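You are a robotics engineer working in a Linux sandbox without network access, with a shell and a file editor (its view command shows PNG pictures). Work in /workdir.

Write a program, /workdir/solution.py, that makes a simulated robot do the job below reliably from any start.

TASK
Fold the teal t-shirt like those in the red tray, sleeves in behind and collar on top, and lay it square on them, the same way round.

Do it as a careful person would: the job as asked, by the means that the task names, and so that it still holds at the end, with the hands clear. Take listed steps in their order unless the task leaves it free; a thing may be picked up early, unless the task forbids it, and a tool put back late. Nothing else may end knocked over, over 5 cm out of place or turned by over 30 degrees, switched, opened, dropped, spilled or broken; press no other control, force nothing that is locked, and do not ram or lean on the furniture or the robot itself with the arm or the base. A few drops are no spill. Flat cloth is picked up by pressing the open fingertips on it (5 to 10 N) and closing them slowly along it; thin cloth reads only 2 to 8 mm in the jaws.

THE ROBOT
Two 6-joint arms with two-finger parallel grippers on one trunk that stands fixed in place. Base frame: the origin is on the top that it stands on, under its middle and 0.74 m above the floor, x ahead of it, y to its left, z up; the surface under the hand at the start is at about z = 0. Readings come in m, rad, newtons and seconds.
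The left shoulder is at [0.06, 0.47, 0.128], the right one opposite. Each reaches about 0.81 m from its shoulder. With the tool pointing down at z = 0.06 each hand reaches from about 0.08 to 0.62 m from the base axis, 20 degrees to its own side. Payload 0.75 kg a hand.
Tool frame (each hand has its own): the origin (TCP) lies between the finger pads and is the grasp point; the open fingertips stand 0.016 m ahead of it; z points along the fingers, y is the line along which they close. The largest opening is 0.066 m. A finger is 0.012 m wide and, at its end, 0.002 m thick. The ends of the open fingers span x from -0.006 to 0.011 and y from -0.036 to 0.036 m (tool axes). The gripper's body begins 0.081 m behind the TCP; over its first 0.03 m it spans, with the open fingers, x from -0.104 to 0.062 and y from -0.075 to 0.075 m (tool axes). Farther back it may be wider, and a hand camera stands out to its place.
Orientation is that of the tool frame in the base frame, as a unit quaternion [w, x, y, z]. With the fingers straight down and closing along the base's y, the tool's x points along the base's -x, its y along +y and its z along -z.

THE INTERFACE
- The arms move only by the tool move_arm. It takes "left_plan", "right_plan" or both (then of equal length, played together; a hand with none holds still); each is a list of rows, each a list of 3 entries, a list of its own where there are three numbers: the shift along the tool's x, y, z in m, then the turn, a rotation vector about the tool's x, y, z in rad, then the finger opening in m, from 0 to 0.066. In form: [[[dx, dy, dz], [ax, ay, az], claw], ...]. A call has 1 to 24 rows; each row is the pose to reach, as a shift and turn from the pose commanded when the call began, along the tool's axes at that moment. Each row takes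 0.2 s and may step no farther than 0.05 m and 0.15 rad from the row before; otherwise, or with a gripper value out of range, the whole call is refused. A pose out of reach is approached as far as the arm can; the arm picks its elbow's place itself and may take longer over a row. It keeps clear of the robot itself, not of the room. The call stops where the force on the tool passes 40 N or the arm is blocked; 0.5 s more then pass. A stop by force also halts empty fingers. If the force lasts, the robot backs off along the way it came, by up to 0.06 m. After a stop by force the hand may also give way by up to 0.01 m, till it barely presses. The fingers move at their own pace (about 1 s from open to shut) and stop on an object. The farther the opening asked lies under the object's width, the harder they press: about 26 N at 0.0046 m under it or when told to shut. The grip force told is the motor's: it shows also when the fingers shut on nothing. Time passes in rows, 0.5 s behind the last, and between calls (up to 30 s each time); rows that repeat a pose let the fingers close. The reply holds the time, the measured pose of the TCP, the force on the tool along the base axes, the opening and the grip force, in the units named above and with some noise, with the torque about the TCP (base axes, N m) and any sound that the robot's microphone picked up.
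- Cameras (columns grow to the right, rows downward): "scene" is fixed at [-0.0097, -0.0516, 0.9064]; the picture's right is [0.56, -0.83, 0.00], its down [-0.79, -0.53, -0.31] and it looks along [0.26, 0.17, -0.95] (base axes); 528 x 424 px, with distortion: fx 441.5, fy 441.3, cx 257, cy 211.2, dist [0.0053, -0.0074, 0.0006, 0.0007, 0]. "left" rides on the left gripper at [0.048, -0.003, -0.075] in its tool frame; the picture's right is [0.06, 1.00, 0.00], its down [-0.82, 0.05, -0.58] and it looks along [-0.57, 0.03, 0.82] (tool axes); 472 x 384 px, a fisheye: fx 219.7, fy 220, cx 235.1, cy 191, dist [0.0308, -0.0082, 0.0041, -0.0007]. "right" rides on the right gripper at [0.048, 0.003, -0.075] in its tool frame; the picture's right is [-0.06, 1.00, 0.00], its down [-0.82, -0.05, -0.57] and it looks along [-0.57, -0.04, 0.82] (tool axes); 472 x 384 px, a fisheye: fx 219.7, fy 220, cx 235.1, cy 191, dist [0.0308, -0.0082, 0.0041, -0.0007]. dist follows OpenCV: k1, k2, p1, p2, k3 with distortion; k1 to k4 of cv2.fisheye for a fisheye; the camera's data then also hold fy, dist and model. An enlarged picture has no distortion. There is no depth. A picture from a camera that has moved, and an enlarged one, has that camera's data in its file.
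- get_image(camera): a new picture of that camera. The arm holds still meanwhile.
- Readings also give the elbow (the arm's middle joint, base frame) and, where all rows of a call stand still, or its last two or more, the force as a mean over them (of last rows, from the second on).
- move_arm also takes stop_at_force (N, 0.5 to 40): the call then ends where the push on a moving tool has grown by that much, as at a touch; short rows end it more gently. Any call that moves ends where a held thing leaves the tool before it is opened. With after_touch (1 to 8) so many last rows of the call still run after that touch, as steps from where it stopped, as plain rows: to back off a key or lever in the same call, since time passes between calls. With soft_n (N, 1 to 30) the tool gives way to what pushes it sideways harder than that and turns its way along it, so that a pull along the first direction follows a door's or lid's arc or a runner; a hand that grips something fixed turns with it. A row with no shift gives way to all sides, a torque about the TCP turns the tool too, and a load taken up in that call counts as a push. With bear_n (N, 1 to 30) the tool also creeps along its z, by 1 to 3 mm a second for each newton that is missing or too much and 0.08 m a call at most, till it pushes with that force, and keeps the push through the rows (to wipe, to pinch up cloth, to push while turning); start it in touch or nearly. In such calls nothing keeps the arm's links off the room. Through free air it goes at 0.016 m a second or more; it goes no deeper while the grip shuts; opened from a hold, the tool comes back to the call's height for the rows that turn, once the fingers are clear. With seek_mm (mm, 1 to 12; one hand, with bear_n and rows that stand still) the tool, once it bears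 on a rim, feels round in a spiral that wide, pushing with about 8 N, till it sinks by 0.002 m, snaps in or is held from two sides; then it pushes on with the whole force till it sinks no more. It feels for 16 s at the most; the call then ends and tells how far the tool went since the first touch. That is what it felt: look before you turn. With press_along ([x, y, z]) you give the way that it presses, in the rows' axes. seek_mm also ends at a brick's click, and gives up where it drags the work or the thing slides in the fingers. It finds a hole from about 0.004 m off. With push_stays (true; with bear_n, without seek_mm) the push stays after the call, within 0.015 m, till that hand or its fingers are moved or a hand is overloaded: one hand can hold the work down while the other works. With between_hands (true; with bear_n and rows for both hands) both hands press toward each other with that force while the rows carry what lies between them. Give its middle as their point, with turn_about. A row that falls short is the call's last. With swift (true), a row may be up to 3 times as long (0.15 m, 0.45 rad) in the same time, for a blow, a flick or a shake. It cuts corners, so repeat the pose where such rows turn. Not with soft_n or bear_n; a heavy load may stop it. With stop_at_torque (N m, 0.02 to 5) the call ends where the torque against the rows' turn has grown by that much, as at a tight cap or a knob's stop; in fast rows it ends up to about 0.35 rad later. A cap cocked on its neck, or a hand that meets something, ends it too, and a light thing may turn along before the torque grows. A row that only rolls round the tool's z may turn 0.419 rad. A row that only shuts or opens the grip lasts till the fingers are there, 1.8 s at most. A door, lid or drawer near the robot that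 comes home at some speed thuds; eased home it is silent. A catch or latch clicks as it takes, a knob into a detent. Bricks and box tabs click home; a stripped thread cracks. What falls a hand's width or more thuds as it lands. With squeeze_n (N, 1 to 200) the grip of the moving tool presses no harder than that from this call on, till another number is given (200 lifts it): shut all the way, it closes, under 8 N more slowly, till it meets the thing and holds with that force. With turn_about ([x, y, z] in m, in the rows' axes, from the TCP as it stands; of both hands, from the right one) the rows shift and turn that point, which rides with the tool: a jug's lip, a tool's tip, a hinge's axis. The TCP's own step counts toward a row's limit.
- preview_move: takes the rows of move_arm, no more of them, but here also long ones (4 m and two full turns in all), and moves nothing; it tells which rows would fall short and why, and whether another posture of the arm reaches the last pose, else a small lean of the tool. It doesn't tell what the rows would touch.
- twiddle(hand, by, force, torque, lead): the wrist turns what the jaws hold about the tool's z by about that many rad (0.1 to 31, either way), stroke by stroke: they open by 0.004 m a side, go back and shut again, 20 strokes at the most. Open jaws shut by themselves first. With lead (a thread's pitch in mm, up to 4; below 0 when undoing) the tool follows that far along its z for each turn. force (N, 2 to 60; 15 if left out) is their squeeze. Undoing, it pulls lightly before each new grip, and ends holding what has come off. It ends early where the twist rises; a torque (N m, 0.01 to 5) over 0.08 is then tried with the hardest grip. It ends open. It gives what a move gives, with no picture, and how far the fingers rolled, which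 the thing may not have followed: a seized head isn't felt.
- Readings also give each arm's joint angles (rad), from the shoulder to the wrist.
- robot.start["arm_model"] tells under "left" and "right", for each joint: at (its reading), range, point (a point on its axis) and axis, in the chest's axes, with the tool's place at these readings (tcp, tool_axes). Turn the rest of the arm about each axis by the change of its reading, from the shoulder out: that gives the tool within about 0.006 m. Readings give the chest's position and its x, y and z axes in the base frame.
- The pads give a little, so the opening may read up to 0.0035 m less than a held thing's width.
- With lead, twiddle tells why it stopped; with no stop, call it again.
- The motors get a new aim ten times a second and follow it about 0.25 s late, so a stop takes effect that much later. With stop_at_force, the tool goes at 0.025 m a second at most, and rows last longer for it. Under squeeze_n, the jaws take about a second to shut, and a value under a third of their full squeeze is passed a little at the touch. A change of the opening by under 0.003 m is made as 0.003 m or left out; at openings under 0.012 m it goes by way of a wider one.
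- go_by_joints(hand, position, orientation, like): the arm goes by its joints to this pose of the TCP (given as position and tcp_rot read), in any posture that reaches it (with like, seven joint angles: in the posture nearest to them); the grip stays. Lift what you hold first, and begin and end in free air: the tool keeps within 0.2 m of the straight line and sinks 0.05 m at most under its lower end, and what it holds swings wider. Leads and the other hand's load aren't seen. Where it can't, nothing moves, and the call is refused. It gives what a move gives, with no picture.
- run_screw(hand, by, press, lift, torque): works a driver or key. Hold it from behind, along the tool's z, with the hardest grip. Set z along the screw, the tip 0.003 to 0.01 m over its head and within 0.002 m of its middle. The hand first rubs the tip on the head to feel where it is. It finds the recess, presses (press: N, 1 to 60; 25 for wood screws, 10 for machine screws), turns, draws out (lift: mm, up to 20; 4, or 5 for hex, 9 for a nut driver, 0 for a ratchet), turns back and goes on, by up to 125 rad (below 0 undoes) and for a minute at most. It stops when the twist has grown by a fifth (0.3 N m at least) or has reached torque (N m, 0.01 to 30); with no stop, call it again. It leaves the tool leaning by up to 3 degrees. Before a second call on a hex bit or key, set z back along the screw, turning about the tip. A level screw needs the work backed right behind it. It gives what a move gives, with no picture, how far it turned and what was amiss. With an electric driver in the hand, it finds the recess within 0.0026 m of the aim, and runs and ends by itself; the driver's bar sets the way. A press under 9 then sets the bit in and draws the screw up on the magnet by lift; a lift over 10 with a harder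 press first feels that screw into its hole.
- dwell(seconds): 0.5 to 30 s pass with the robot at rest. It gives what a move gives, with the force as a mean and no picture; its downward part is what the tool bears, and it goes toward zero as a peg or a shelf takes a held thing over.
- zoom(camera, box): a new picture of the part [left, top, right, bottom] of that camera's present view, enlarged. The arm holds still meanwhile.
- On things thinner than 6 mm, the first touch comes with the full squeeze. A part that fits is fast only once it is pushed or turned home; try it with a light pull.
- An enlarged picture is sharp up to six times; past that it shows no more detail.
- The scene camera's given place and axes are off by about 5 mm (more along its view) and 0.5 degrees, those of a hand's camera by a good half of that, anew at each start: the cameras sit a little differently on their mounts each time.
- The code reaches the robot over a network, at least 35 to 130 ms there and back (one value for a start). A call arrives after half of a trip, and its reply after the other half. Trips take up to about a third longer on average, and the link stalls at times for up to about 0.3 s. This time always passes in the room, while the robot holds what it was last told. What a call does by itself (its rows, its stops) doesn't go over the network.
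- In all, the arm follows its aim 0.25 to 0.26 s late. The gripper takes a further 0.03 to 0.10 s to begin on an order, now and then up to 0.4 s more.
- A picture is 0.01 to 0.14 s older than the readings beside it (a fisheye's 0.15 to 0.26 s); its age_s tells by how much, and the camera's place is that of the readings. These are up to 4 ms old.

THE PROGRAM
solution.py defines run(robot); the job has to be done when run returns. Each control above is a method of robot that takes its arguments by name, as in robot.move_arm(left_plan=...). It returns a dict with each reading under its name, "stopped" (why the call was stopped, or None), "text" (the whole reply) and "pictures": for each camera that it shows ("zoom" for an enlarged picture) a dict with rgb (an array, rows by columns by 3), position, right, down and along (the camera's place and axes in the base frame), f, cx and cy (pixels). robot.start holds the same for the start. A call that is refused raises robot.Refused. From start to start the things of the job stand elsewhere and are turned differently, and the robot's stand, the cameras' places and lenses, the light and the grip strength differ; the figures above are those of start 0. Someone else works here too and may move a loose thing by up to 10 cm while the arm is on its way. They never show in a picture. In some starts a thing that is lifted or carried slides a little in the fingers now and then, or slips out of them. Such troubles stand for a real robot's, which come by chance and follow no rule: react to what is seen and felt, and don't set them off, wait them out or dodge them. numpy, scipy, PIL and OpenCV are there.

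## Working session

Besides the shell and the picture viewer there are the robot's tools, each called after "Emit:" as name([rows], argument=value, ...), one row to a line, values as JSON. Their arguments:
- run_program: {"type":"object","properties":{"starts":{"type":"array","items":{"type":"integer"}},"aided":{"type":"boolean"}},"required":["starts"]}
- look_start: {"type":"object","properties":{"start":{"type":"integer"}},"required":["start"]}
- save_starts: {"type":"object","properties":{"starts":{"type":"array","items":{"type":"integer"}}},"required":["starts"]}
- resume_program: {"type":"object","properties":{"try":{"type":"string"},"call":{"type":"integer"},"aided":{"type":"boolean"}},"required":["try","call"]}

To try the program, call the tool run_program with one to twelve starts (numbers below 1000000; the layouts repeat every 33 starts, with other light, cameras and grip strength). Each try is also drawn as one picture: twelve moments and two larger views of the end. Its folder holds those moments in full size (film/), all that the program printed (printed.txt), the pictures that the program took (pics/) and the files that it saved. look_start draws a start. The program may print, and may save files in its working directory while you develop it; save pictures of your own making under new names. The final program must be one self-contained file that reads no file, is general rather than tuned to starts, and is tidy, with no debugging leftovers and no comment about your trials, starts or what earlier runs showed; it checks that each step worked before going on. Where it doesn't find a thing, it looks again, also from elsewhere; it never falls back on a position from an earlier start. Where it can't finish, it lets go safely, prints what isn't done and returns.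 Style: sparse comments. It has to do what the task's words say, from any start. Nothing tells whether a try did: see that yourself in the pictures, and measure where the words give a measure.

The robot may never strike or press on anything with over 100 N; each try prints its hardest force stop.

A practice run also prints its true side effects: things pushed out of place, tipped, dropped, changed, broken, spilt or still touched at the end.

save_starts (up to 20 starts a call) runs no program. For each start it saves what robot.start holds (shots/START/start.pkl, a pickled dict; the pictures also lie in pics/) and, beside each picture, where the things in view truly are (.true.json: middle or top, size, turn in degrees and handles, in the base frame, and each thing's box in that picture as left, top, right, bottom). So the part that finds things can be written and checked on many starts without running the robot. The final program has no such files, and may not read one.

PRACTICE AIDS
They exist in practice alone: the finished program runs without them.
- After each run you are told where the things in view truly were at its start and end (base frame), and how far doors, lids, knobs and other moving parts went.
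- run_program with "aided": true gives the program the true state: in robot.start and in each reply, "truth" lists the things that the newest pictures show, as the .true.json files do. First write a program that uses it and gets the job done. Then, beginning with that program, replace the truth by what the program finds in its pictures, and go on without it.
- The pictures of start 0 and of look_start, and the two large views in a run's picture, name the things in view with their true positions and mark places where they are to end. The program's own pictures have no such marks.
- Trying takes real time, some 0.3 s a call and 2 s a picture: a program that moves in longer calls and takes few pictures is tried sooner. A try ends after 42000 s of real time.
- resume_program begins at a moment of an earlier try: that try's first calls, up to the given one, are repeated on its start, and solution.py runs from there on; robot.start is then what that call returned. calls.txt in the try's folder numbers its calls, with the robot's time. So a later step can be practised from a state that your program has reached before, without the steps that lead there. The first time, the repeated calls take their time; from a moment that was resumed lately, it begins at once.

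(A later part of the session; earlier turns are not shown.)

```bash
cd /workdir && cat src/motion.py src/dev.py src/tray.py exp/common3.py
```

```text
import numpy as np
import cv2
from scipy import ndimage
from scipy.optimize import least_squares, minimize
from scipy.spatial.transform import Rotation, Slerp

HANDS = ("left", "right")
SHOULDER = {"left": np.array([0.06, 0.47, 0.128]), "right": np.array([0.06, -0.47, 0.128])}
UPPER_ARM, FOREARM, HAND = 0.306, 0.3, 0.2
TIP = np.array([0.004, 0, 0.016])


def at(p, z):
    return np.array([p[0], p[1], z], float)


def unit(v):
    return np.asarray(v, float) / max(np.linalg.norm(v), 1e-9)


def angle(v):
    return np.arctan2(v[1], v[0])


def along(a):
    return np.array([np.cos(a), np.sin(a)])


def wrap(a, period=2 * np.pi):
    return (a + period / 2) % period - period / 2


def heading(hand, p):
    return angle(np.asarray(p)[:2] - SHOULDER[hand][:2])


def spin(axis):
    return Rotation.from_rotvec(axis).as_matrix()


def upright(yaw, lean=0.0):
    """Fingers down and closing across yaw; lean tips them toward yaw."""
    return Rotation.from_euler("ZY", [yaw, np.pi - lean]).as_matrix()


def yaw_of(rot):
    return angle(rot[:, 1]) - np.pi / 2


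def roll(hand, p, rot):
    """How far the wrist is rolled from its middle."""
    return wrap(yaw_of(rot) - heading(hand, p))


def stiffness(hand, p):
    """Newtons that the arm presses down with at p for each metre that it is held back."""
    return np.clip(150 / np.sum((p[:2] - SHOULDER[hand][:2]) ** 2), 800, 3000)


def in_reach(hand, p, fingers):
    """Whether the arm gets to p with the fingers pointing along each row of fingers."""
    wrist = p - HAND * fingers - SHOULDER[hand]
    flat, far = np.hypot(wrist[:, 0], wrist[:, 1]), np.linalg.norm(wrist, axis=1)
    rise = np.arctan2(wrist[:, 2], flat) + np.arccos(np.clip(
        (UPPER_ARM ** 2 + far ** 2 - FOREARM ** 2) / (2 * UPPER_ARM * far), -1, 1))
    elbow = UPPER_ARM * np.c_[wrist[:, :2] * (np.cos(rise) / flat)[:, None], np.sin(rise)]
    bend = np.sum((wrist - elbow) * fingers, axis=1) / FOREARM
    return (far < 0.585) & (far > 0.16) & (bend > np.cos(1.95))


def reaching(hand, p, rot):
    """rot, tipped away from the shoulder as little as is needed to get to p."""
    if in_reach(hand, p, rot[None, :, 2])[0]:
        return rot
    side = at(along(heading(hand, p) - np.pi / 2), 0)
    turns = Rotation.from_rotvec(np.arange(0, 1.9, 0.01)[:, None] * side)
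    fingers = turns.apply(rot[:, 2])
    good = in_reach(hand, p, fingers)
    best = np.argmax(good) if good.any() else np.argmax(fingers @ (p - SHOULDER[hand]))
    return turns[int(best)].as_matrix() @ rot


def pinch_pose(hand, xy, closing, least_lean=0.0, tilt=(0, 0, 0)):
    """The orientation nearest to the wanted closing line that sets both fingertips down at xy."""
    ahead = heading(hand, xy)
    off = wrap(angle(closing) - np.pi / 2 - 0.75 * ahead, np.pi) - 0.25 * ahead
    leans = np.arange(least_lean, 0.8, 0.02)
    for share in np.linspace(1, 0, 11):
        yaw = ahead + off * share
        fingers = np.c_[np.sin(leans)[:, None] * along(yaw), -np.cos(leans)] @ spin(tilt).T
        good = in_reach(hand, at(xy, 0.04), fingers) & (leans < max(0.8 - 0.25 * share, least_lean + 0.2))
        if good.any():
            return spin(tilt) @ upright(yaw, leans[np.argmax(good)])
    return None


class Arms:
    def __init__(self, robot):
        self.robot, self.reading = robot, robot.start
        self.aim, self.rot, self.claw, self.astray = {}, {}, {}, set()
        for hand in HANDS:
            self.resync(hand)
            self.claw[hand] = min(self.width(hand), 0.066)

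    def place(self, hand):
        return np.array(self.reading[hand + "_position"])

    def facing(self, hand):
        return Rotation.from_quat(np.roll(self.reading[hand + "_tcp_rot"], -1)).as_matrix()

    def width(self, hand):
        return self.reading[hand + "_grip_width"]

    def force(self, hand):
        return np.array(self.reading[hand + "_force"])

    def resync(self, hand):
        self.aim[hand], self.rot[hand] = self.place(hand), self.facing(hand)

    def play(self, rows, **options):
        """Runs rows of (place, orientation, opening) for each hand; False if they were cut short."""
        for first in range(0, len(next(iter(rows.values()))), 24):
            part = {hand: rows[hand][first:first + 24] for hand in rows}
            plans = {hand + "_plan": [[(self.rot[hand].T @ (p - self.aim[hand])).tolist(),
                                       Rotation.from_matrix(self.rot[hand].T @ rot).as_rotvec().tolist(),
                                       float(claw)] for p, rot, claw in part[hand]] for hand in part}
            self.reading = self.robot.move_arm(**plans, **options)
            for hand in part:
                self.aim[hand], self.rot[hand], self.claw[hand] = part[hand][-1]
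            log_move(self, part)  #DEV
            self.astray |= {hand for hand in part if np.linalg.norm(self.place(hand) - self.aim[hand]) > 0.04
                            or Rotation.from_matrix(self.facing(hand) @ self.rot[hand].T).magnitude() > 0.14}
            if self.reading["stopped"] or self.astray & set(part):
                for hand in part:
                    self.resync(hand)
                return False
        return True

    def reset(self, hand, place, rot):
        """Goes to the pose with the elbow up and the wrist bent down."""
        like = [-heading(hand, place), -0.55, 0, 2.18, 0, 1.52, -heading(hand, place)]
        try:
            self.reading = self.robot.go_by_joints(hand=hand, position=list(place), like=like,
                                                   orientation=np.roll(Rotation.from_matrix(rot).as_quat(), 1).tolist())
        except self.robot.Refused:
            return
        self.aim[hand], self.rot[hand] = np.array(place), rot
        self.astray.discard(hand)
        log_move(self, {hand: []})  #DEV
        if self.reading["stopped"]:
            self.resync(hand)

    def route(self, ways, step=0.047):
        """Rows through each hand's waypoints (place, orientation, opening); None keeps an entry."""
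        count = max(len(way) for way in ways.values())
        dense, cost = {}, np.full(6 * count, 1e-6)
        for hand, way in ways.items():
            last = (self.aim[hand], self.rot[hand], self.claw[hand])
            poses = [last]
            for point in list(way) + [(None, None, None)] * (count - len(way)):
                p, rot, claw = (old if new is None else new for old, new in zip(last, point))
                p, turn = np.asarray(p, float), Rotation.from_matrix(last[1].T @ rot).as_rotvec()
                swing = wrap(heading(hand, p) - heading(hand, last[0]))
                if abs(swing + roll(hand, p, rot) - roll(hand, *last[:2])) > np.pi and np.linalg.norm(turn) > 2:
                    turn -= 2 * np.pi * unit(turn)
                for t in np.arange(1, 7) / 6:
                    q = last[0] + (p - last[0]) * t
                    poses.append((q, reaching(hand, q, last[1] @ spin(turn * t)), claw))
                last = (p, rot, claw)
            places, rots = np.array([p[0] for p in poses]), Rotation.from_matrix([p[1] for p in poses])
            cost = np.maximum.reduce([cost, np.linalg.norm(np.diff(places, axis=0), axis=1) / step,
                                      (rots[:-1].inv() * rots[1:]).magnitude() / max(0.145, 3 * step)])
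            dense[hand] = places, rots, [p[2] for p in poses]
        clock = np.r_[0, np.cumsum(cost)]
        ticks = np.linspace(0, clock[-1], int(np.ceil(clock[-1])) + 1)[1:]
        return {hand: list(zip(np.stack([np.interp(ticks, clock, c) for c in places.T], axis=1),
                               Slerp(clock, rots)(ticks).as_matrix(),
                               [claws[i] for i in np.searchsorted(clock, ticks)]))
                for hand, (places, rots, claws) in dense.items()}

    def move(self, ways, step=0.047, **options):
        return self.play(self.route(ways, step), **options)

    def grip(self, hands, claw, squeeze=15):
        return self.play({hand: [(self.aim[hand], self.rot[hand], claw)] for hand in hands}, squeeze_n=squeeze)
import time as _time, pickle as _pickle, builtins as _builtins
_D={'f':None,'n':0,'t0':_time.time(),'truth':None}
def log(*a):
    if _D['f'] is None: _D['f']=open('log.txt','w')
    with np.printoptions(precision=3,suppress=True,linewidth=200): _builtins.print(*a,file=_D['f'],flush=True)
def log_move(s,part):
    L=s.reading; _D['calls']=_D.get('calls',0)+1
    log(f"  mv{_D['calls']} t={L['time_s']} w={_time.time()-_D['t0']:.0f} n={len(next(iter(part.values())))}",L['stopped'] or '',
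        *[f"| {h[0]} {np.round(s.place(h),3).tolist()} e{np.round(1000*(s.place(h)-s.aim[h])).astype(int).tolist()} r{np.degrees(Rotation.from_matrix(s.facing(h)@s.rot[h].T).magnitude()):.0f} F{np.round(s.force(h)).astype(int).tolist()} g{1000*s.width(h):.1f}/{L[h+'_grip_force']:.0f}" for h in part])
    if L['stopped'] or any(np.linalg.norm(s.place(h)-s.aim[h])>0.022 for h in part): log('   TEXT',L['text'].split('time_s')[0][:400],L['text'][-300:].replace(chr(10),' '))
def keep(arms,r,name):
    _D['n']+=1; _D['calls']=_D.get('calls',0)+1; _D['truth']=r.get('truth')
    r=dict(r); r['pictures']={k:{a:b for a,b in p.items() if a!='masks'} for k,p in r['pictures'].items()}; r['readings']={k:v for k,v in arms.reading.items() if k not in('pictures','truth','text')}
    _pickle.dump(r,open(f"r{_D['n']:03d}_{name}.pkl",'wb'))
    log(f"  pic{_D['n']} call{_D['calls']} {name}")
def shot(arms,cam,name=None,box=None):
    r=arms.robot.get_image(camera=cam) if box is None else arms.robot.zoom(camera=cam,box=[int(x) for x in box])
    keep(arms,r,name or cam); return r['pictures'][cam if box is None else 'zoom']
def truth(name='teal'): return ([t for t in _D['truth'] or [] if name in t['name']]+[None])[0]


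TRAY, RIM = np.array([0.245, 0.29]), 0.012
PILE, PILE_TOP = np.array([0.189, 0.225]), 0.046
ON_PILE = PILE_TOP + 0.016


def rim_points(picture):
    """The tray's outer edge, where the picture shows it against the table."""
    red = signs(picture, GRID, RIM, "red")
    shape = largest(grown(opened(red > 0.05, 2), 45)) & (red > 0.05)
    if shape.sum() < 100:
        return np.zeros((0, 2))
    hull = cv2.convexHull(np.argwhere(shape)[:, ::-1].astype(np.int32))
    inside = cv2.fillConvexPoly(np.zeros(shape.shape, np.uint8), hull, 1) > 0
    cloth = (signs(picture, GRID, RIM, "yellow") > 0) | (signs(picture, GRID, RIM) > 0)
    clear = ~shape & grown(~inside, 5) & (red < -0.05) & ~grown(cloth, 3)
    return GRID[shape & grown(clear, 3) & ~grown(opened(np.abs(red) < 0.05, 2), 7)]


def adjusted(picture, error):
    """The picture with its camera's usual errors of turn and place applied so many times."""
    turn = (0.05 if "opening" in picture else 0.009) * error[:3]
    return dict(turned(picture, turn), position=picture["position"] + 0.005 * error[3:])


def fit_tray(pictures):
    """The tray's frame (either way round), the first picture put right, and the rim's share that it shows."""
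    rims = [rim_points(picture) for picture in pictures]
    if len(rims[0]) < 100:
        return None, pictures[0], 0.0
    axes = [np.array([picture[axis] for axis in ("right", "down", "along")]) for picture in pictures]
    rays = [(np.c_[rim, np.full(len(rim), RIM)] - picture["position"]) @ axis.T
            for rim, picture, axis in zip(rims, pictures, axes)]

    def gaps(q, i):
        camera = adjusted(pictures[i], q[3 + 6 * i:9 + 6 * i])
        ray = rays[i] @ np.array([camera[axis] for axis in ("right", "down", "along")])
        points = camera["position"][:2] + ray[:, :2] * (RIM - camera["position"][2]) / ray[:, 2:]
        return beyond(Frame(q[:2], q[2]), TRAY - CELL, points)

    def solve(q, reach):
        def misses(q):
            rim = [np.arctan(gaps(q, i) / reach) * min(reach, 0.01) / 0.003 for i in range(len(q) // 6)]
            return np.concatenate(rim + [q[3:]])
        return least_squares(misses, q, x_scale=np.r_[0.01, 0.01, 0.05, np.ones(len(q) - 3)], max_nfev=30)

    boxes = [cv2.minAreaRect(rim.astype(np.float32)) for rim in rims if len(rim) >= 100]
    guesses = [np.r_[middle, np.radians(turn + quarter), np.zeros(6)] for middle, _, turn in boxes for quarter in (0, 90)]
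    fits = [solve(np.r_[solve(q, 0.01).x, np.zeros(6)], 0.015) for q in guesses]
    q = solve(min(fits, key=lambda found: found.cost).x, 0.003).x
    share = np.sum(np.abs(gaps(q, 0)) < 0.003) * CELL / (1.8 * TRAY.sum())
    log('  tray', q[:2], np.degrees(q[2]).round(1), q[3:], [len(rim) for rim in rims], round(share, 2))  #DEV
    return Frame(q[:2], q[2]), adjusted(pictures[0], q[3:9]), share


def tray_in(picture, guess):
    """The tray's frame as this one picture shows it."""
    rim = rim_points(picture)
    q = least_squares(lambda q: np.r_[beyond(Frame(q[:2], q[2]), TRAY - CELL, rim), 0.3 * (q[:2] - guess.origin)],
                      [*guess.origin, guess.turn], loss="soft_l1", f_scale=0.002, x_scale=[0.01, 0.01, 0.05]).x
    return Frame(q[:2], q[2])


def pile_shape(picture, tray):
    return opened((signs(picture, GRID, PILE_TOP - 0.004, "yellow") > 0.05) & (beyond(tray, TRAY, GRID) < 0.01), 3)


def seat_in(picture, tray):
    """How the pile's top shirt sits in the tray's frame; None if the picture doesn't show all of it."""
    shape = ndimage.binary_fill_holes(largest(pile_shape(picture, tray)))
    if not shape.any():
        return None
    top, size = rectangle(GRID[shape & grown(~shape, 3)], tray.turn)
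    return Frame(tray.local(top.origin), top.turn - tray.turn) if np.abs(size + 0.02 - PILE).max() < 0.013 else None


def seated(seat, tray):
    return Frame(tray.point(seat.origin), tray.turn + seat.turn)


def lightness(picture, points, height):
    return project(picture, np.log(picture["rgb"].sum(axis=-1) + 12.0), points, height)


def creases(picture, frame, height, reach=0.13):
    """Points in the frame, and how much darker each is than its surroundings."""
    steps = np.arange(-reach, reach, CELL)
    points = np.stack(np.meshgrid(steps, steps, indexing="ij"), axis=-1)
    light = cv2.GaussianBlur(lightness(picture, frame.point(points), height), (0, 0), 0.8)
    return points, cv2.morphologyEx(light, cv2.MORPH_BLACKHAT, cv2.getStructuringElement(cv2.MORPH_ELLIPSE, (9, 9)))


def neckline(picture, frame, height):
    """How clearly a front neckline shows at the frame's upper end."""
    points, dark = creases(picture, frame, height)
    turns = np.linspace(-1.15, 1.15, 21)
    best = 0.0
    for across in np.arange(-0.024, 0.025, 0.002):
        for up in np.arange(0.07, 0.115, 0.002):
            arc = np.c_[across + 0.056 * np.sin(turns), up - 0.058 * np.cos(turns)]
            line = ndimage.map_coordinates(dark, ((arc - points[0, 0]) / CELL).T, order=1)
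            best = max(best, np.mean(np.sort(line)[:15]))
    return best


def rumples(view, neck):
    """The area of creases on a folded shirt, leaving out its motif and collar."""
    picture = view.pictures[0]
    light, teal = lightness(picture, GRID, view.height), signs(picture, GRID, view.height)
    motif = (light > np.median(light[view.shape & (teal > 0)]) + 0.2) & (view.depth > 0.03)
    panel = (view.depth > 0.016) & ~grown(motif | (teal == 0), 13) & (np.linalg.norm(GRID - neck, axis=-1) > 0.075)
    return np.sum(ndimage.gaussian_gradient_magnitude(light, 1.0)[panel] > 0.04) * CELL ** 2


def misplacement(picture, tray, seat):
    """The most that a corner or flap of the teal shirt is off the pile, or that the pile is left bare."""
    view, pile = View(picture, ON_PILE), seated(seat, tray)
    if view.area < 0.02:
        return np.inf
    shirt, size = rectangle(view.outline, pile.turn)
    corners = np.abs(pile.local(shirt.point(size * CORNERS)) - PILE * CORNERS).max()
    flaps = beyond(shirt, size, np.r_[view.outline, GRID[pile_shape(picture, tray)]]).max()
    log('  INSPECT', pile.local(shirt.origin), np.degrees(wrap(shirt.turn - pile.turn)).round(1), size, 'off', corners.round(3), 'out', beyond(shirt, size, view.outline).max().round(3), 'flaps', flaps.round(3), 'rumples', round(1e6 * rumples(view, shirt.point((0, size[1] / 2)))))  #DEV
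    return max(corners, flaps + 0.006)

V={}
def seen(A,view,name,*a):
    log('LOOK',name,round(view.area,4),len(view.pictures),*a); keep(A,{'pictures':{'scene':{k:v for k,v in view.pictures[0].items() if k!='masks'}},'truth':_D['truth']},'V'+name); _D['calls']-=1
def final(A):
    A.park(); c=shot(A,'scene','end'); u,v=pixels(c,np.array([at(A.tray.point(p),z) for p in TRAY/2*[[1,1],[1,-1],[-1,1],[-1,-1]] for z in(0,.07)]))
    box=[max(u.min()-12,0),max(v.min()-12,0),min(u.max()+12,527),min(v.max()+12,423)]
    if box[2]-box[0]>60 and box[3]-box[1]>60: shot(A,'scene','Zend',box)
def begin(A): pass
def fault(A,name): pass
def edges(view,frame):
    for s in (1,-1): log('  edges', s, np.array([side_edge(view, frame, s, up) for up in (0.025, 0.06, 0.12, 0.2, 0.29, 0.34, 0.38)]))
```

```bash
cd /workdir && cat src/vision.py; cat tmp/fake.py
```

```text
CELL = 0.002
GRID_START = np.array([-0.1, -0.64])
GRID = GRID_START + CELL * np.stack(np.meshgrid(np.arange(440), np.arange(640), indexing="ij"), axis=-1)

# Half of the shirt's outline from the hem's middle to the neck: across, then up.
PATTERN = np.array([[0, 0], [0.158, 0], [0.159, 0.255], [0.204, 0.252], [0.245, 0.336],
                    [0.128, 0.397], [0.06, 0.424], [0.05, 0.436], [0.025, 0.427], [0, 0.425]])
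HALF, LENGTH = PATTERN[1, 0], PATTERN[-1, 1]
CORNERS = np.array([[1, 1], [1, -1], [-1, -1], [-1, 1]]) / 2


class Frame:
    """A place and direction on the table, with coordinates across (to the left) and up."""

    def __init__(self, origin, turn):
        self.origin, self.turn = np.asarray(origin, float), turn
        self.up, self.across = along(turn), along(turn + np.pi / 2)

    def point(self, p):
        return self.origin + np.asarray(p, float) @ np.array([self.across, self.up])

    def local(self, p):
        return (np.asarray(p, float) - self.origin) @ np.array([self.across, self.up]).T


def pixels(picture, points):
    d = points - picture["position"]
    x, y, z = d @ picture["right"], d @ picture["down"], d @ picture["along"]
    k = picture.get("dist")
    if picture.get("model") == "fisheye":
        r = np.hypot(x, y) + 1e-9
        t = np.arctan2(r, z)
        scale = np.where(t < 1.1, t * np.polyval([*k[3::-1], 1], t * t) / r, 1e3)
    else:
        scale = 1 / np.maximum(z, 1e-3)
        if k is not None:
            scale = scale * np.polyval([k[1], k[0], 1], np.minimum((x * x + y * y) * scale ** 2, 1))
    return ((picture["cx"] + picture["f"] * x * scale).astype(np.float32),
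            (picture["cy"] + picture.get("fy", picture["f"]) * y * scale).astype(np.float32))


def project(picture, layer, points, height):
    u, v = pixels(picture, np.concatenate([points, np.full(points.shape[:-1] + (1,), height)], axis=-1))
    return cv2.remap(layer.astype(np.float32), u, v, cv2.INTER_LINEAR)


def opened(mask, size):
    return cv2.morphologyEx(mask.astype(np.uint8), cv2.MORPH_OPEN, np.ones((size, size))) > 0


def grown(mask, size):
    return cv2.dilate(mask.astype(np.uint8), cv2.getStructuringElement(cv2.MORPH_ELLIPSE, (size, size))) > 0


def fingers(picture):
    """Where the fingers lie in a hand's picture."""
    rows, columns = np.indices(picture["rgb"].shape[:2])
    if "opening" not in picture:
        return rows < 0
    outward = np.abs(columns - picture["cx"]) - 1170 * picture["opening"]
    return (rows > picture["cy"] - 60 + 0.2 * outward) & (outward > 0.12 * (rows - picture["cy"]) - 6)


def colours(picture):
    """Masks of the picture: teal, red, yellow, and what the robot's own dark parts don't hide."""
    if "masks" not in picture:
        r, g, b = np.moveaxis(np.log(cv2.GaussianBlur(picture["rgb"].astype(np.float32), (0, 0), 0.8) + 4), -1, 0)
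        cool, blue = g - r, b - g
        teal = opened((cool > 0.15) & (cool - blue > 0.2) & (blue > -0.25) & (g > np.log(24)), 2)
        hidden = opened(~teal & (g < np.log(125)) & ((cool + blue > -0.16) | (g < np.log(22))), 5)
        picture["masks"] = {"teal": teal, "seen": (teal | ~grown(hidden, 5)) & ~fingers(picture),
                            "red": opened((cool - 0.8 * blue < -0.18) & (blue > -0.25), 2),
                            "yellow": opened((blue < -0.35) & (cool > 0.05 + 0.3 * blue), 2)}
    return picture["masks"]


def signs(picture, points, height, colour="teal"):
    """Over points at a height: 1 where the colour is, -1 where it isn't, 0 where that isn't seen."""
    masks = colours(picture)
    return project(picture, masks["seen"] * (2.0 * masks[colour] - 1), points, height)


def sample(raster, points):
    index = (np.asarray(points) - GRID_START) / CELL
    return ndimage.map_coordinates(raster, np.moveaxis(index, -1, 0), order=1, mode="nearest")


def largest(mask):
    labels, count = ndimage.label(mask)
    return labels == 1 + np.argmax(np.bincount(labels.ravel(), minlength=2)[1:]) if count else mask


def shift_to_match(raster, picture, spot, height, spread, limit):
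    """How far the picture shows the raster's teal shape around spot shifted; None if they don't agree."""
    inner, outer = int(2.2 * spread / CELL), int(limit / CELL)
    steps = np.arange(-inner - outer, inner + outer + 1) * CELL
    offsets = np.stack(np.meshgrid(steps, steps, indexing="ij"), axis=-1)
    middle = offsets[outer:-outer, outer:-outer]
    wanted = (sample(raster, spot + middle) * np.exp(-(middle ** 2).sum(-1) / (2 * spread ** 2))).astype(np.float32)
    seen = signs(picture, spot + offsets, height)
    overlap = cv2.matchTemplate(np.abs(seen), np.abs(wanted), cv2.TM_CCORR) / np.abs(wanted).sum()
    agreement = cv2.matchTemplate(seen, wanted, cv2.TM_CCORR) / np.abs(wanted).sum() / (overlap + 0.01)
    shifts = offsets[inner:-inner, inner:-inner]
    best = np.unravel_index(np.argmax(agreement - 0.06 * (shifts ** 2).sum(-1) / limit ** 2), agreement.shape)
    log('  aim', spot, shifts[best], round(float(agreement[best]), 2), round(float(overlap[best]), 2))  #DEV
    if overlap[best] < 0.15:
        return np.zeros(2)
    return shifts[best] if agreement[best] > 0.55 else None


def turned(picture, turn):
    rot = Rotation.from_rotvec(turn)
    return dict(picture, **{axis: rot.apply(picture[axis]) for axis in ("right", "down", "along")})


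class View:
    """The table from above, put together from pictures."""

    def __init__(self, picture, height=0.004):
        self.height, self.pictures = height, [picture]
        self.teal = signs(picture, GRID, height)
        self.trace()

    def add(self, picture):
        """Fills unseen parts from a hand's picture, whose aim is first matched to what is known."""
        border = grown(self.shape, 31) & grown(~self.shape, 31) & (np.abs(self.teal) > 0.9)
        if border.sum() > 300:
            points, known = GRID[border][None, ::5], self.teal[border][::5]
            masks = colours(picture)
            layer = masks["seen"] * (2.0 * masks["teal"] - 1)
            turn = np.zeros(3)
            for blur in (8, 2):
                soft, seen = (cv2.GaussianBlur(m.astype(np.float32), (0, 0), blur) for m in (layer, masks["seen"]))

                def mismatch(t):
                    camera = turned(picture, t)
                    cover = project(camera, seen, points, self.height)[0]
                    return (t @ t - project(camera, soft, points, self.height)[0] @ known / (cover.sum() + 20))

                turn = minimize(mismatch, turn, method="Nelder-Mead", options={
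                    "initial_simplex": turn + np.r_[np.zeros((1, 3)), np.eye(3) * blur * 0.005],
                    "xatol": 1e-3, "fatol": 1e-3}).x
            picture = turned(picture, turn)
        self.pictures.append(picture)
        self.teal = np.clip(self.teal + 2 * (1 - np.abs(self.teal)) * signs(picture, GRID, self.height), -1, 1)
        self.trace()

    def trace(self):
        self.shape = ndimage.binary_fill_holes(largest(opened(self.teal > 0.05, 2)))
        self.cloth = GRID[self.shape]
        self.area = len(self.cloth) * CELL ** 2
        unseen = opened(~self.shape & (self.teal > -0.5), 3)
        self.sign = np.where(self.shape, 1, np.where(unseen, 0, -1)).astype(np.float32)
        rim = self.shape & grown(~self.shape, 3)
        self.cut = GRID[rim & grown(unseen, 5)]
        self.outline = GRID[rim]
        mask = self.shape.astype(np.uint8)
        self.depth = CELL * np.where(self.shape, cv2.distanceTransform(mask, cv2.DIST_L2, 5) - 0.5,
                                     0.5 - cv2.distanceTransform(1 - mask, cv2.DIST_L2, 5))

    def layer(self, pick):
        """pick(picture) over the table, from the first picture that sees each place."""
        out, todo = np.zeros(self.shape.shape, np.float32), np.ones(self.shape.shape, bool)
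        for picture in self.pictures:
            here = todo & (project(picture, colours(picture)["seen"], GRID, self.height) > 0.9)
            out[here] = project(picture, pick(picture), GRID, self.height)[here]
            todo &= ~here
        return out

    def edge(self, start, direction):
        """Where the way from start along direction leaves the cloth."""
        way = start + np.arange(0, 0.5, 0.001)[:, None] * direction
        return way[np.argmax(sample(self.depth, way) < 0)]


def stitches(corners, pitch=0.008):
    """Points along a half outline and its mirror image."""
    points = np.concatenate([np.linspace(a, b, int(np.linalg.norm(b - a) / pitch) + 1, endpoint=False)
                             for a, b in zip(corners[:-1], corners[1:])])
    return np.r_[points, points * [-1, 1]]


HEM_PART = stitches(np.r_[PATTERN[:2], [[HALF, 0.17]]])
TOP_PART = stitches(PATTERN[5:])


def misfit(view, frame, points):
    return np.abs(sample(view.depth, frame.point(points)))


def fit(view, frame, points):
    found = least_squares(lambda q: sample(view.depth, Frame(q[:2], q[2]).point(points)),
                          [*frame.origin, frame.turn], loss="cauchy", f_scale=0.003,
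                          x_scale=[0.01, 0.01, 0.05], max_nfev=25)
    return Frame(found.x[:2], found.x[2])


def follow(old, frame, new, guess):
    """Where the frame on the old view's cloth lies in the new view, and the share of the outline that bears it out."""
    points = new.outline[sample(1.0 * grown(new.sign == 0, 9), new.outline) == 0]

    def moved(q):
        return Frame(guess.point(q[:2]), guess.turn + q[2])

    def misses(q):
        return np.r_[sample(old.depth, frame.point(moved(q).local(points))), q * [0.5, 0.5, 0.05]]

    q = np.zeros(3)
    for scale in (0.008, 0.003):
        q = least_squares(misses, q, loss="cauchy", f_scale=scale, x_scale=[0.01, 0.01, 0.1], max_nfev=20).x
    return moved(q), np.sum(np.abs(misses(q)[:-3]) < 0.004) / len(old.outline)


def find_hem(view):
    """The shirt's frame from its hem and sides, and the share of them that the outline shows."""
    contour = max(cv2.findContours(view.shape.astype(np.uint8), cv2.RETR_EXTERNAL, cv2.CHAIN_APPROX_NONE)[0], key=len)
    corners = GRID_START + CELL * cv2.approxPolyDP(cv2.convexHull(contour), 0.006 / CELL, True)[:, 0, ::-1]
    middle = view.cloth.mean(axis=0)
    guesses = []
    for a in corners:
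        for b in corners:
            frame = Frame((a + b) / 2, angle(b - a) - np.pi / 2)
            if abs(np.linalg.norm(b - a) - 2 * HALF) < 0.06 and frame.local(middle)[1] > 0:
                guesses.append((np.minimum(misfit(view, frame, HEM_PART), 0.03).mean(), frame))
    best = None, 0.0
    for _, frame in sorted(guesses, key=lambda guess: guess[0])[:4]:
        frame = fit(view, frame, HEM_PART)
        share = np.mean(np.exp(-(misfit(view, frame, HEM_PART) / 0.012) ** 2))
        if share > best[1]:
            best = frame, share
    return best


def bottom_edge(view, frame):
    """A frame on the edge that hung lowest before the cloth was laid along the frame, if it may be a wavy hem."""
    left, right = (view.outline[np.argmax(frame.local(view.outline) @ [side, -1])] for side in (1, -1))
    edge, width = Frame((left + right) / 2, angle(left - right) - np.pi / 2), np.linalg.norm(left - right)
    straight = np.abs(sample(view.depth, np.linspace(left, right, 30))).max() < 0.026
    sides = sample(view.depth, edge.point([(side * width / 2, up) for side in (1, -1) for up in (0.04, 0.08, 0.12)]))
    return edge if straight and np.abs(sides - 0.012).max() < 0.033 and 0.21 < width < 0.34 and edge.up @ frame.up > 0.95 else None


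def find_ends(view):
    """The two points of the outline that lie farthest apart."""
    hull = cv2.convexHull(view.outline.astype(np.float32))[:, 0].astype(float)
    far = np.linalg.norm(hull[:, None] - hull, axis=-1)
    return hull[list(np.unravel_index(np.argmax(far), far.shape))]


def find_sleeves(view, frame):
    return [view.outline[np.argmax(frame.local(view.outline) @ [side, 0.3])] for side in (1, -1)]


def find_corners(view, frame):
    """The corner that hung lowest before the cloth was laid along the frame, and the point farthest from it."""
    low = view.outline[np.argmin(view.outline @ frame.up)]
    return low, view.outline[np.argmax(np.linalg.norm(view.outline - low, axis=1))]


def nearest(points, p):
    return points[np.argmin(np.linalg.norm(points - p, axis=1))]


def beyond(frame, size, points):
    """How far the points lie outside the rectangle of that size around the frame's origin."""
    return (np.abs(frame.local(points)) - np.asarray(size) / 2).max(axis=-1)


def rectangle(outline, turn):
    """The rectangle that most of the outline follows: its middle's frame, and its width and length."""
    span = np.percentile(Frame((0, 0), turn).local(outline), [5, 95], axis=0)
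    guess = [*Frame((0, 0), turn).point(span.mean(axis=0)), turn, *(span[1] - span[0])]
    q = least_squares(lambda q: beyond(Frame(q[:2], q[2]), q[3:], outline), guess, loss="soft_l1",
                      f_scale=0.004, x_scale=[0.01, 0.01, 0.05, 0.01, 0.01], max_nfev=40).x
    return Frame(q[:2], q[2]), q[3:]
# kinematic stand-in: checks code paths and row limits only
import sys,pickle,json,numpy as np,os,cv2,time
from scipy.spatial.transform import Rotation as Rot
class Refused(Exception): pass
PAT=np.array([[0,0],[0.158,0],[0.159,0.255],[0.204,0.252],[0.245,0.336],[0.128,0.397],[0.06,0.424],[0.05,0.436],[0.025,0.427],[0,0.425]]); PAT=np.r_[PAT,PAT[::-1]*[-1,1]]
_g=np.stack(np.meshgrid(np.arange(-.25,.25,.0015),np.arange(0,.44,.0015)),-1).reshape(-1,2)
MAT=_g[[cv2.pointPolygonTest(PAT.astype(np.float32),tuple(map(float,p)),False)>=0 for p in _g]]
def rays(c):
    h,w=c['rgb'].shape[:2]; u,v=np.meshgrid(np.arange(w),np.arange(h)); x=(u-c['cx'])/c['f']; y=(v-c['cy'])/c['f']
    if c.get('model')=='fisheye':
        r=np.hypot(x,y)+1e-9; t=r/(1+0.025*r*r); return np.stack([np.sin(t)*x/r,np.sin(t)*y/r,np.cos(t)],-1)
    return np.stack([x,y,1+0*x],-1)
class Fake:
    Refused=Refused
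    def __init__(s,n):
        s.start=pickle.load(open(f'/workdir/shots/{n}/start.pkl','rb')); T=s.start['truth']=json.load(open(f'/workdir/shots/{n}/pics/000_scene.true.json'))['things']; s.r=dict(s.start)
        if len(T)<4: T+=[dict(T[1],name='red tray')]
        s.pile=[t for t in T if 'yellow' in t['name']][0]; a,b=np.array(T[0]['own_corners'])[2:,:2]; d=(b-a)/np.linalg.norm(b-a); n_=np.array([-d[1],d[0]])
        m=_g-[0,.22]; m=m[abs(m[:,0])/.125+abs(m[:,1])/.11<1]; s.P=(a+b)/2+m[:,:1]*d+m[:,1:]*n_; s.z=0.004; s.held={}; s.top=0; s.cam={}; s.sun=None; s.flipped=a[1]<b[1]
        for h in('left','right'):
            c=s.start['pictures'][h]; R=s.R(h); s.cam[h]=(R.inv().apply(c['position']-s.r[h+'_position']),R.inv().apply([c['right'],c['down'],c['along']]))
        s.short=[]
    def R(s,h): q=s.r[h+'_tcp_rot']; return Rot.from_quat(list(q[1:])+[q[0]])
    def tip(s,h): return np.array(s.r[h+'_position'])+s.R(h).apply([0,0,.016])
    def move_arm(s,left_plan=None,right_plan=None,**kw):
        r=dict(s.r); k=3 if kw.get('swift') else 1; let={}
        for h,pl in (('left',left_plan),('right',right_plan)):
            if pl is None: continue
            assert 1<=len(pl)<=24
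            R=s.R(h); p0=np.zeros(3); R0=Rot.identity(); P0=np.array(r[h+'_position'])
            for d,a,g in pl:
                assert np.linalg.norm(np.array(d)-p0)<=0.05*k,(d,p0); assert (R0.inv()*Rot.from_rotvec(a)).magnitude()<=0.15*k; assert 0<=g<=0.066
                p0=np.array(d); R0=Rot.from_rotvec(a); p=P0+R.apply(p0)
                w=p-0.2*(R*R0).apply([0,0,1])-[0.06,0.47*(1 if h=='left' else -1),0.128]
                if not 0.14<np.linalg.norm(w)<0.595: s.short.append((h,np.round(p,2).tolist()))
                X=(R*R0).apply([0,1,0]); off=(np.arctan2(X[1],X[0])-np.pi/2-np.arctan2(w[1],w[0])+np.pi)%(2*np.pi)-np.pi; s.roll=max(getattr(s,'roll',(0,)),(round(abs(off),2),h,np.round(p,2).tolist(),round(r['time_s'])))
                F=(R*R0).apply([0,0,1]); fl=np.hypot(w[0],w[1]); fa=np.linalg.norm(w); ri=np.arctan2(w[2],fl)+np.arccos(min(1,(.306**2+fa**2-.09)/(2*.306*fa))); el=.306*np.r_[w[:2]/fl*np.cos(ri),np.sin(ri)]; be=np.arccos(min(1,(w-el)@F/np.linalg.norm(w-el)))
                if be<getattr(s,'bend',(9,))[0]: s.bend=(round(be,2),h,np.round(p,2).tolist(),round(r['time_s']))
                if h in s.held: s.top=max(s.top,p[2])
            r[h+'_position']=list(p); q=(R*R0).as_quat(); r[h+'_tcp_rot']=[q[3],*q[:3]]; r[h+'_grip_width']=max(g,0.004); r[h+'_grip_force']=15*(g==0); n=len(pl)
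            s.r=r
            if g==0 and h not in s.held: s.held[h]=(s.tip(h)[:2],s.R(h)); s.top=0
            if g>0.01 and h in s.held: let[h]=s.held.pop(h)
        if let: s.lay(let)
        r['time_s']+=n*0.2+0.6+(2 if 'squeeze_n' in kw else 0); s.r=r; return r
    def lay(s,let):
        a=np.mean([p for p,_ in let.values()],0); b=np.mean([s.tip(h)[:2] for h in let],0); h0=list(let)[0]
        t=np.radians(s.pile['yaw']); A=np.array([[np.cos(t),np.sin(t)],[-np.sin(t),np.cos(t)]]); c=np.array(s.pile['centre'][:2])
        if len(let)==1 and abs((abs((a-c)@A.T)-[.1225,.145]).max())<.012:
            w=(s.R(h0)*let[h0][1].inv()).as_rotvec()[2]; M=np.array([[np.cos(w),np.sin(w)],[-np.sin(w),np.cos(w)]])
            if s.z>.05: s.P=b+(s.P-a)@M
            for t in s.start['truth'][1:]: t['centre']=[*map(float,b+(np.array(t['centre'][:2])-a)@M),0]; t['yaw']+=np.degrees(w)
        elif len(let)==1:
            d=(b-a)/np.linalg.norm(b-a); t=(s.P-(a+b)/2)@d; w=(s.P-a)@[d[1],-d[0]]; s.P=s.P-2*(np.minimum(t,0)*((abs(w)<.13)|(a[0]>.3)))[:,None]*d
        elif len(let)==2 and s.tip(h0)[2]>0.055:
            m=_g[(abs(_g[:,0])<.095)&(_g[:,1]<.23)]-[0.004,.11]; s.P=c+m@A; s.z=0.06
        elif len(let)==2 and s.top>0.28:
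            v=s.tip('left')[:2]-s.tip('right')[:2]; v/=np.linalg.norm(v); u=np.array([v[1],-v[0]]); m=MAT.copy(); sun=None
            if s.top<0.45:
                m[:,1]=-abs(m[:,1]-.3)+.01; m[:,0]*=(.8 if abs(u[1])>.8 else 1); sun=None; s.flipped=s.flipped and abs(u[1])<.8
            elif abs(u[1])>.8: u=-u*np.sign(u[1]*c[1]); s.flipped=False; m=m[m[:,1]<.25]
            else: u=u*np.sign(.33-b[0]); m[:,1]-=0.008; sun=np.array([0,.29]) if s.flipped else None
            s.P=b+m[:,:1]*v+m[:,1:]*u; s.sun=None if sun is None else b+sun[1]*u
        elif np.linalg.norm(b-a)>0.02:
            d=(b-a)/np.linalg.norm(b-a)
            if d[0]<-.8: s.P=s.P-.12*d; a=a-.12*d
            t=(s.P-(a+b)/2)@d; s.P=s.P-2*np.minimum(t,0)[:,None]*d
    def render(s,c):
        D=rays(c)@np.array([c['right'],c['down'],c['along']]); im=np.zeros(D.shape,np.uint8); im[:]=(190,150,110)
        hit=lambda z:(c['position']+D*((z-c['position'][2])/np.minimum(D[...,2],-1e-3))[...,None])[...,:2]
        t=np.radians(s.pile['yaw']); A=np.array([[np.cos(t),np.sin(t)],[-np.sin(t),np.cos(t)]])
        for z,w,l,col in((.012,.245,.29,(160,80,75)),(.044,.189,.229,(220,190,70))):
            im[(abs((hit(z)-s.pile['centre'][:2])@A.T)<[w/2,l/2]).all(-1)]=col
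        q=(hit(.044)-s.pile['centre'][:2])@A.T; im[(abs(np.hypot(q[...,0],q[...,1]-.102)-.057)<.003)&(q[...,1]<.1)]=(180,150,50)
        P=s.P+([.12,0] if len(s.held)==2 and s.tip('left')[0]>.45 and s.tip('left')[2]>.15 else 0); M=np.zeros((600,800),np.uint8); I=np.clip(np.round((P+[.2,.8])/.002).astype(int),0,[599,799]); M[I[:,0],I[:,1]]=1; M=cv2.morphologyEx(M,cv2.MORPH_CLOSE,np.ones((3,3)))
        I=np.clip(np.round((hit(s.z)+[.2,.8])/.002),0,[599,799]).astype(int); im[M[I[...,0],I[...,1]]>0]=(80,160,160)
        if s.sun is not None: im[np.linalg.norm(hit(s.z)-s.sun,axis=-1)<0.015]=(230,220,120)
        return dict(c,rgb=im)
    def get_image(s,camera):
        c=dict(s.start['pictures'][camera]); c.pop('masks',None)
        if camera!='scene':
            R=s.R(camera); c['position']=s.r[camera+'_position']+R.apply(s.cam[camera][0]); c['right'],c['down'],c['along']=R.apply(s.cam[camera][1])
        return {'stopped':None,'text':'','pictures':{camera:s.render(c)},'truth':s.start['truth']}
    def zoom(s,camera,box): r=s.get_image(camera); r['pictures']['zoom']=r['pictures'].pop(camera); return r
    def go_by_joints(s,hand,position,orientation,like): s.r=dict(s.r,**{hand+'_position':position,hand+'_tcp_rot':orientation}); return s.r
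    def dwell(s,seconds): return s.r
if __name__=='__main__':
    sys.path.insert(0,'/workdir'); import solution,shutil
    for n in sys.argv[1:]:
        shutil.rmtree(f'/tmp/fk/{n}',ignore_errors=True); os.makedirs(f'/tmp/fk/{n}'); os.chdir(f'/tmp/fk/{n}')
        if hasattr(solution,'_D'): solution._D.update(f=None,n=0,calls=0)
        f=Fake(int(n)); solution.run(f); print(n,'ok',round(f.r['time_s']),'short:',f.short[:2],len(f.short),'roll',f.roll,'bend',f.bend)
```

```bash
cd /workdir && grep -v TEXT runs/027_start495/log.txt | grep -A7 "^  low" | cut -c1-170 | sed -n 1,110p
```

```text
  low [0.08  0.148] [ 0.36 -0.26] 0.3 40 0.0073242406627272855
  mv11 t=13.6 w=51 n=3  | r [0.316, -0.164, 0.02] e[1, -2, 2] r0 F[0, -2, 15] g27.4/0
  mv12 t=14.5 w=54 n=1  | r [0.315, -0.164, 0.02] e[0, 0, -1] r0 F[1, 1, 10] g27.6/0
  mv13 t=15.7 w=60 n=1  | r [0.315, -0.163, 0.02] e[-1, 1, 0] r1 F[-1, 0, 4] g5.3/33
  mv14 t=24.8 w=186 n=9  | r [0.492, -0.146, 0.02] e[-6, 6, -2] r1 F[-10, -5, 5] g5.3/33
  mv15 t=25.8 w=192 n=1  | r [0.494, -0.149, 0.019] e[-4, 3, -3] r1 F[-8, -4, 4] g18.2/0
  mv16 t=26.9 w=196 n=2  | r [0.502, -0.153, 0.035] e[-4, -3, -26] r3 F[2, 2, -3] g18.4/0
  mv17 t=30.5 w=208 n=14  | r [0.249, -0.52, 0.197] e[-1, 0, -3] r0 F[2, 0, 1] g18.4/0
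--
  low [0.08  0.148] [ 0.36 -0.26] 1.15 35 0.005034385084316917
  mv26 t=40.4 w=249 n=3  | r [0.492, -0.145, 0.02] e[2, -3, 2] r0 F[3, 0, 15] g27.8/0
  mv27 t=41.5 w=253 n=1  | r [0.492, -0.145, 0.02] e[0, 0, -1] r0 F[0, 0, 10] g27.8/0
  mv28 t=42.8 w=261 n=1  | r [0.491, -0.145, 0.02] e[-1, 0, -1] r1 F[-2, -2, 10] g5.3/33
  mv29 t=45.4 w=276 n=9  | r [0.325, -0.094, 0.018] e[6, -3, -4] r3 F[5, 7, 7] g5.7/33
  mv30 t=46.5 w=280 n=1  | r [0.322, -0.095, 0.017] e[2, -4, -4] r1 F[2, 0, 7] g17.0/0
  mv31 t=47.5 w=284 n=2  | r [0.319, -0.088, 0.041] e[-2, -5, -20] r2 F[1, 1, -2] g17.7/0
  mv32 t=52.6 w=298 n=22  | r [0.25, -0.519, 0.194] e[0, 1, -6] r1 F[2, -1, -1] g17.7/0
--
  low [0.08  0.148] [ 0.36 -0.26] 1.15 53 0.0025516142821463417
  mv41 t=61.7 w=337 n=3  | r [0.328, -0.089, 0.018] e[-2, 1, 1] r0 F[1, 2, 14] g27.6/0
  mv42 t=62.6 w=341 n=1  | r [0.328, -0.089, 0.018] e[0, 0, -1] r0 F[2, 1, 11] g27.6/0
  mv43 t=63.9 w=348 n=1  | r [0.327, -0.09, 0.018] e[0, -1, -2] r1 F[0, -1, 8] g6.0/32
  mv44 t=66.3 w=363 n=9  | r [0.197, -0.218, 0.017] e[1, -2, -4] r3 F[1, 5, 0] g6.0/33
  mv45 t=67.4 w=368 n=1  | r [0.196, -0.218, 0.018] e[0, -1, -4] r1 F[2, 2, -1] g17.9/0
  mv46 t=68.4 w=372 n=2  | r [0.189, -0.217, 0.052] e[-2, -5, -8] r2 F[0, 0, -3] g17.9/0
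  mv47 t=70.9 w=379 n=9  | r [0.246, -0.52, 0.195] e[-4, 1, -5] r1 F[-2, 0, -3] g17.9/0
--
  low [-0.08   0.144] [ 0.36 -0.26] 0.81 27 -0.004879584013976729
  mv56 t=80.1 w=415 n=3  | r [0.306, -0.081, 0.023] e[-3, 1, 5] r0 F[-3, -1, 17] g28.5/2
  mv57 t=81.0 w=419 n=1  | r [0.306, -0.081, 0.023] e[0, 0, -1] r0 F[0, 0, 10] g28.5/1
  mv58 t=82.2 w=427 n=1  | r [0.313, -0.086, 0.026] e[8, -5, 2] r1 F[1, -3, 12] g0.0/23
  mv59 t=83.3 w=432 n=1  | r [0.306, -0.081, 0.024] e[0, 0, 0] r0 F[0, 1, 7] g18.4/1
  mv60 t=84.3 w=437 n=2  | r [0.299, -0.081, 0.044] e[-1, -6, -19] r2 F[1, 0, -3] g17.9/0
  mv61 t=87.4 w=449 n=12  | r [0.248, -0.519, 0.194] e[-2, 1, -6] r1 F[0, -1, -2] g17.9/0
  mv62 t=88.2 w=451 n=0  | r [0.248, -0.52, 0.194] e[-2, 0, -6] r1 F[-2, 0, -2] g17.9/0
--
  low [0.08  0.145] [ 0.36 -0.26] 0.82 25 -0.003262061588207965
  mv70 t=96.4 w=485 n=3  | r [0.197, -0.199, 0.023] e[-2, 1, 5] r0 F[-6, -4, 27] g27.8/3
  mv71 t=97.2 w=489 n=1  | r [0.197, -0.199, 0.023] e[0, 0, -1] r0 F[1, 0, 11] g27.6/1
  mv72 t=98.5 w=495 n=1  | r [0.203, -0.202, 0.026] e[6, -3, 2] r1 F[2, -4, 15] g0.0/23
  mv73 t=99.7 w=502 n=1  | r [0.196, -0.198, 0.024] e[-1, 1, 0] r0 F[-1, 0, 9] g18.2/0
  mv74 t=100.8 w=507 n=2  | r [0.19, -0.2, 0.053] e[-1, -6, -10] r2 F[0, 0, -4] g17.9/0
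  mv75 t=103.3 w=514 n=9  | r [0.247, -0.52, 0.195] e[-3, 0, -5] r1 F[-3, 1, -2] g17.9/0
  mv76 t=104.2 w=518 n=0  | r [0.247, -0.52, 0.195] e[-3, 0, -5] r1 F[-2, 0, -3] g17.9/0
--
  low [-0.08   0.144] [ 0.36 -0.26] 0.82 23 -0.004534767744016649
  mv84 t=111.9 w=552 n=3  | r [0.305, -0.08, 0.023] e[-3, 1, 5] r0 F[-4, -2, 18] g27.6/2
  mv85 t=112.8 w=556 n=1  | r [0.305, -0.08, 0.023] e[0, 0, -1] r0 F[-1, -1, 10] g27.4/1
  mv86 t=114.0 w=562 n=1  | r [0.313, -0.086, 0.026] e[8, -6, 2] r1 F[2, -2, 11] g0.0/23
  mv87 t=115.1 w=567 n=1  | r [0.305, -0.08, 0.024] e[0, 0, 0] r0 F[1, 0, 5] g18.2/1
  mv88 t=116.1 w=572 n=2  | r [0.298, -0.08, 0.044] e[-1, -6, -20] r2 F[0, 0, -3] g17.9/0
  mv89 t=119.2 w=585 n=12  | r [0.248, -0.519, 0.195] e[-2, 1, -5] r1 F[-2, 0, -3] g17.9/0
  mv90 t=120.0 w=589 n=0  | r [0.248, -0.519, 0.196] e[-2, 1, -4] r1 F[-1, 1, -2] g17.9/0
--
  low [0.08  0.146] [ 0.36 -0.26] 0.82 29 -0.0026289722101423274
  mv98 t=127.9 w=619 n=3  | r [0.197, -0.197, 0.023] e[-3, 1, 5] r0 F[-6, -2, 25] g28.1/2
  mv99 t=128.7 w=625 n=1  | r [0.197, -0.197, 0.023] e[0, 0, -1] r1 F[-1, 0, 9] g27.8/2
  mv100 t=130.0 w=631 n=1  | r [0.202, -0.198, 0.026] e[5, -2, 3] r1 F[2, -3, 12] g0.0/26
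  mv101 t=131.2 w=638 n=1  | r [0.196, -0.196, 0.024] e[-1, 1, 0] r0 F[-1, -1, 8] g18.2/1
  mv102 t=132.3 w=642 n=2  | r [0.191, -0.197, 0.053] e[0, -6, -10] r2 F[0, 1, -3] g17.9/0
  mv103 t=134.8 w=650 n=9  | r [0.246, -0.519, 0.195] e[-4, 1, -5] r1 F[-2, 0, -2] g17.9/0
  mv104 t=135.6 w=653 n=0  | r [0.247, -0.519, 0.196] e[-3, 1, -4] r1 F[-3, 1, -2] g17.9/0
--
  low [-0.08   0.144] [ 0.36 -0.26] 0.82 13 -0.004435811004052409
  mv112 t=144.2 w=698 n=3  | r [0.305, -0.076, 0.023] e[-2, 2, 5] r0 F[-3, -2, 16] g27.6/1
  mv113 t=145.1 w=704 n=1  | r [0.305, -0.076, 0.023] e[0, 0, -1] r0 F[0, 0, 9] g27.6/1
  mv114 t=146.3 w=712 n=1  | r [0.314, -0.081, 0.026] e[9, -5, 3] r1 F[1, -4, 11] g0.0/26
  mv115 t=147.5 w=720 n=1  | r [0.305, -0.076, 0.024] e[0, 0, 0] r0 F[-1, 0, 8] g18.2/1
  mv116 t=148.6 w=725 n=2  | r [0.298, -0.076, 0.043] e[-1, -6, -20] r3 F[0, 2, -3] g17.9/0
  mv117 t=151.6 w=734 n=12  | r [0.249, -0.52, 0.195] e[-1, 1, -5] r1 F[-1, 1, -2] g17.9/0
  mv118 t=152.5 w=737 n=0  | r [0.249, -0.52, 0.195] e[-1, 0, -5] r1 F[0, 0, -2] g17.9/0
--
  low [0.08  0.146] [ 0.36 -0.26] 0.83 29 -0.0016971429056814036
  mv126 t=160.3 w=766 n=3  | r [0.196, -0.193, 0.023] e[-3, 0, 5] r0 F[-6, -3, 23] g27.8/2
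  mv127 t=161.1 w=770 n=1  | r [0.196, -0.193, 0.023] e[0, 0, -1] r0 F[0, 0, 10] g27.6/2
  mv128 t=162.4 w=777 n=1  | r [0.2, -0.194, 0.026] e[4, -1, 2] r0 F[2, -1, 10] g0.0/26
  mv129 t=163.7 w=783 n=1  | r [0.194, -0.193, 0.024] e[-1, 0, 0] r0 F[-1, 1, 5] g17.9/0
  mv130 t=164.8 w=788 n=2  | r [0.189, -0.193, 0.053] e[-1, -5, -10] r2 F[0, 0, -4] g17.9/0
  mv131 t=167.2 w=794 n=9  | r [0.247, -0.518, 0.195] e[-3, 2, -5] r1 F[-1, 1, -2] g17.9/0
  mv132 t=168.1 w=796 n=0  | r [0.248, -0.519, 0.196] e[-2, 1, -4] r1 F[-2, 1, -2] g17.9/0
--
  low [-0.08   0.144] [ 0.36 -0.26] 0.82 16 -0.004777835253588561
  mv140 t=176.0 w=834 n=3  | r [0.304, -0.074, 0.023] e[-3, 1, 5] r0 F[-3, 0, 17] g27.8/2
  mv141 t=176.8 w=838 n=1  | r [0.304, -0.074, 0.023] e[0, 0, -1] r0 F[0, 1, 10] g27.8/2
  mv142 t=178.1 w=847 n=1  | r [0.312, -0.08, 0.026] e[8, -6, 2] r1 F[1, -2, 9] g0.0/25
  mv143 t=179.3 w=855 n=1  | r [0.305, -0.075, 0.024] e[0, 0, 0] r0 F[-1, -3, 4] g18.2/0
  mv144 t=180.4 w=861 n=2  | r [0.297, -0.075, 0.044] e[-1, -6, -19] r2 F[0, 1, -3] g17.9/0
  mv145 t=183.4 w=875 n=12  | r [0.248, -0.52, 0.194] e[-2, 0, -6] r1 F[-1, 0, -2] g17.9/0
  mv146 t=184.2 w=877 n=0  | r [0.248, -0.52, 0.195] e[-2, 0, -5] r1 F[0, 1, -3] g17.9/0
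--
  low [0.08  0.145] [ 0.36 -0.26] 0.83 31 -0.0016113253765372149
  mv154 t=192.6 w=908 n=3  | r [0.195, -0.193, 0.018] e[-2, -1, 0] r0 F[-1, -1, 10] g29.4/0
  mv155 t=193.4 w=912 n=1  | r [0.195, -0.193, 0.018] e[0, 0, -1] r1 F[0, 2, 9] g29.4/0
  mv156 t=194.6 w=919 n=1  | r [0.196, -0.195, 0.017] e[1, -2, -2] r2 F[2, 2, 7] g6.2/33
  mv157 t=196.7 w=934 n=7  | r [0.216, -0.348, 0.019] e[-3, -1, -3] r2 F[4, 3, -2] g5.5/33
  mv158 t=197.8 w=939 n=1  | r [0.216, -0.348, 0.019] e[-2, 0, -2] r1 F[3, 3, -1] g18.4/0
  mv159 t=198.8 w=944 n=2  | r [0.208, -0.352, 0.056] e[-3, -4, -5] r1 F[0, 0, -3] g18.4/0
  mv160 t=202.1 w=955 n=13  | r [0.248, -0.519, 0.195] e[-3, 1, -5] r1 F[-2, 0, -3] g18.4/0
--
  low [-0.08   0.148] [ 0.34 -0.35] -0.13 35 0.003944316274872878
  mv169 t=211.4 w=997 n=3  | r [0.189, -0.181, 0.018] e[-2, -1, 1] r1 F[-2, 0, 11] g27.1/0
  mv170 t=212.3 w=1000 n=1  | r [0.189, -0.181, 0.018] e[0, 0, -1] r1 F[0, 1, 9] g26.9/0
  mv171 t=213.5 w=1006 n=1  | r [0.19, -0.182, 0.018] e[1, -1, -1] r1 F[1, 2, 7] g5.7/33
  mv172 t=217.6 w=1036 n=4  | r [0.191, -0.261, 0.018] e[0, 0, -4] r2 F[3, 5, -2] g5.5/33
  mv173 t=218.7 w=1040 n=1  | r [0.19, -0.262, 0.017] e[0, -1, -4] r1 F[2, 3, -2] g17.7/0
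  mv174 t=219.7 w=1043 n=2  | r [0.182, -0.266, 0.054] e[-1, -6, -6] r1 F[0, -1, -3] g17.7/0
  mv175 t=223.0 w=1056 n=13  | r [0.247, -0.519, 0.196] e[-3, 1, -4] r1 F[-2, 0, -2] g17.7/0
--
  low [-0.08   0.148] [ 0.36  -0.189] -0.09 35 0.002603388584539068
  mv323 t=455.4 w=5318 n=3  | r [0.182, -0.261, 0.018] e[-1, 0, 0] r0 F[-2, -1, 7] g27.4/0
```

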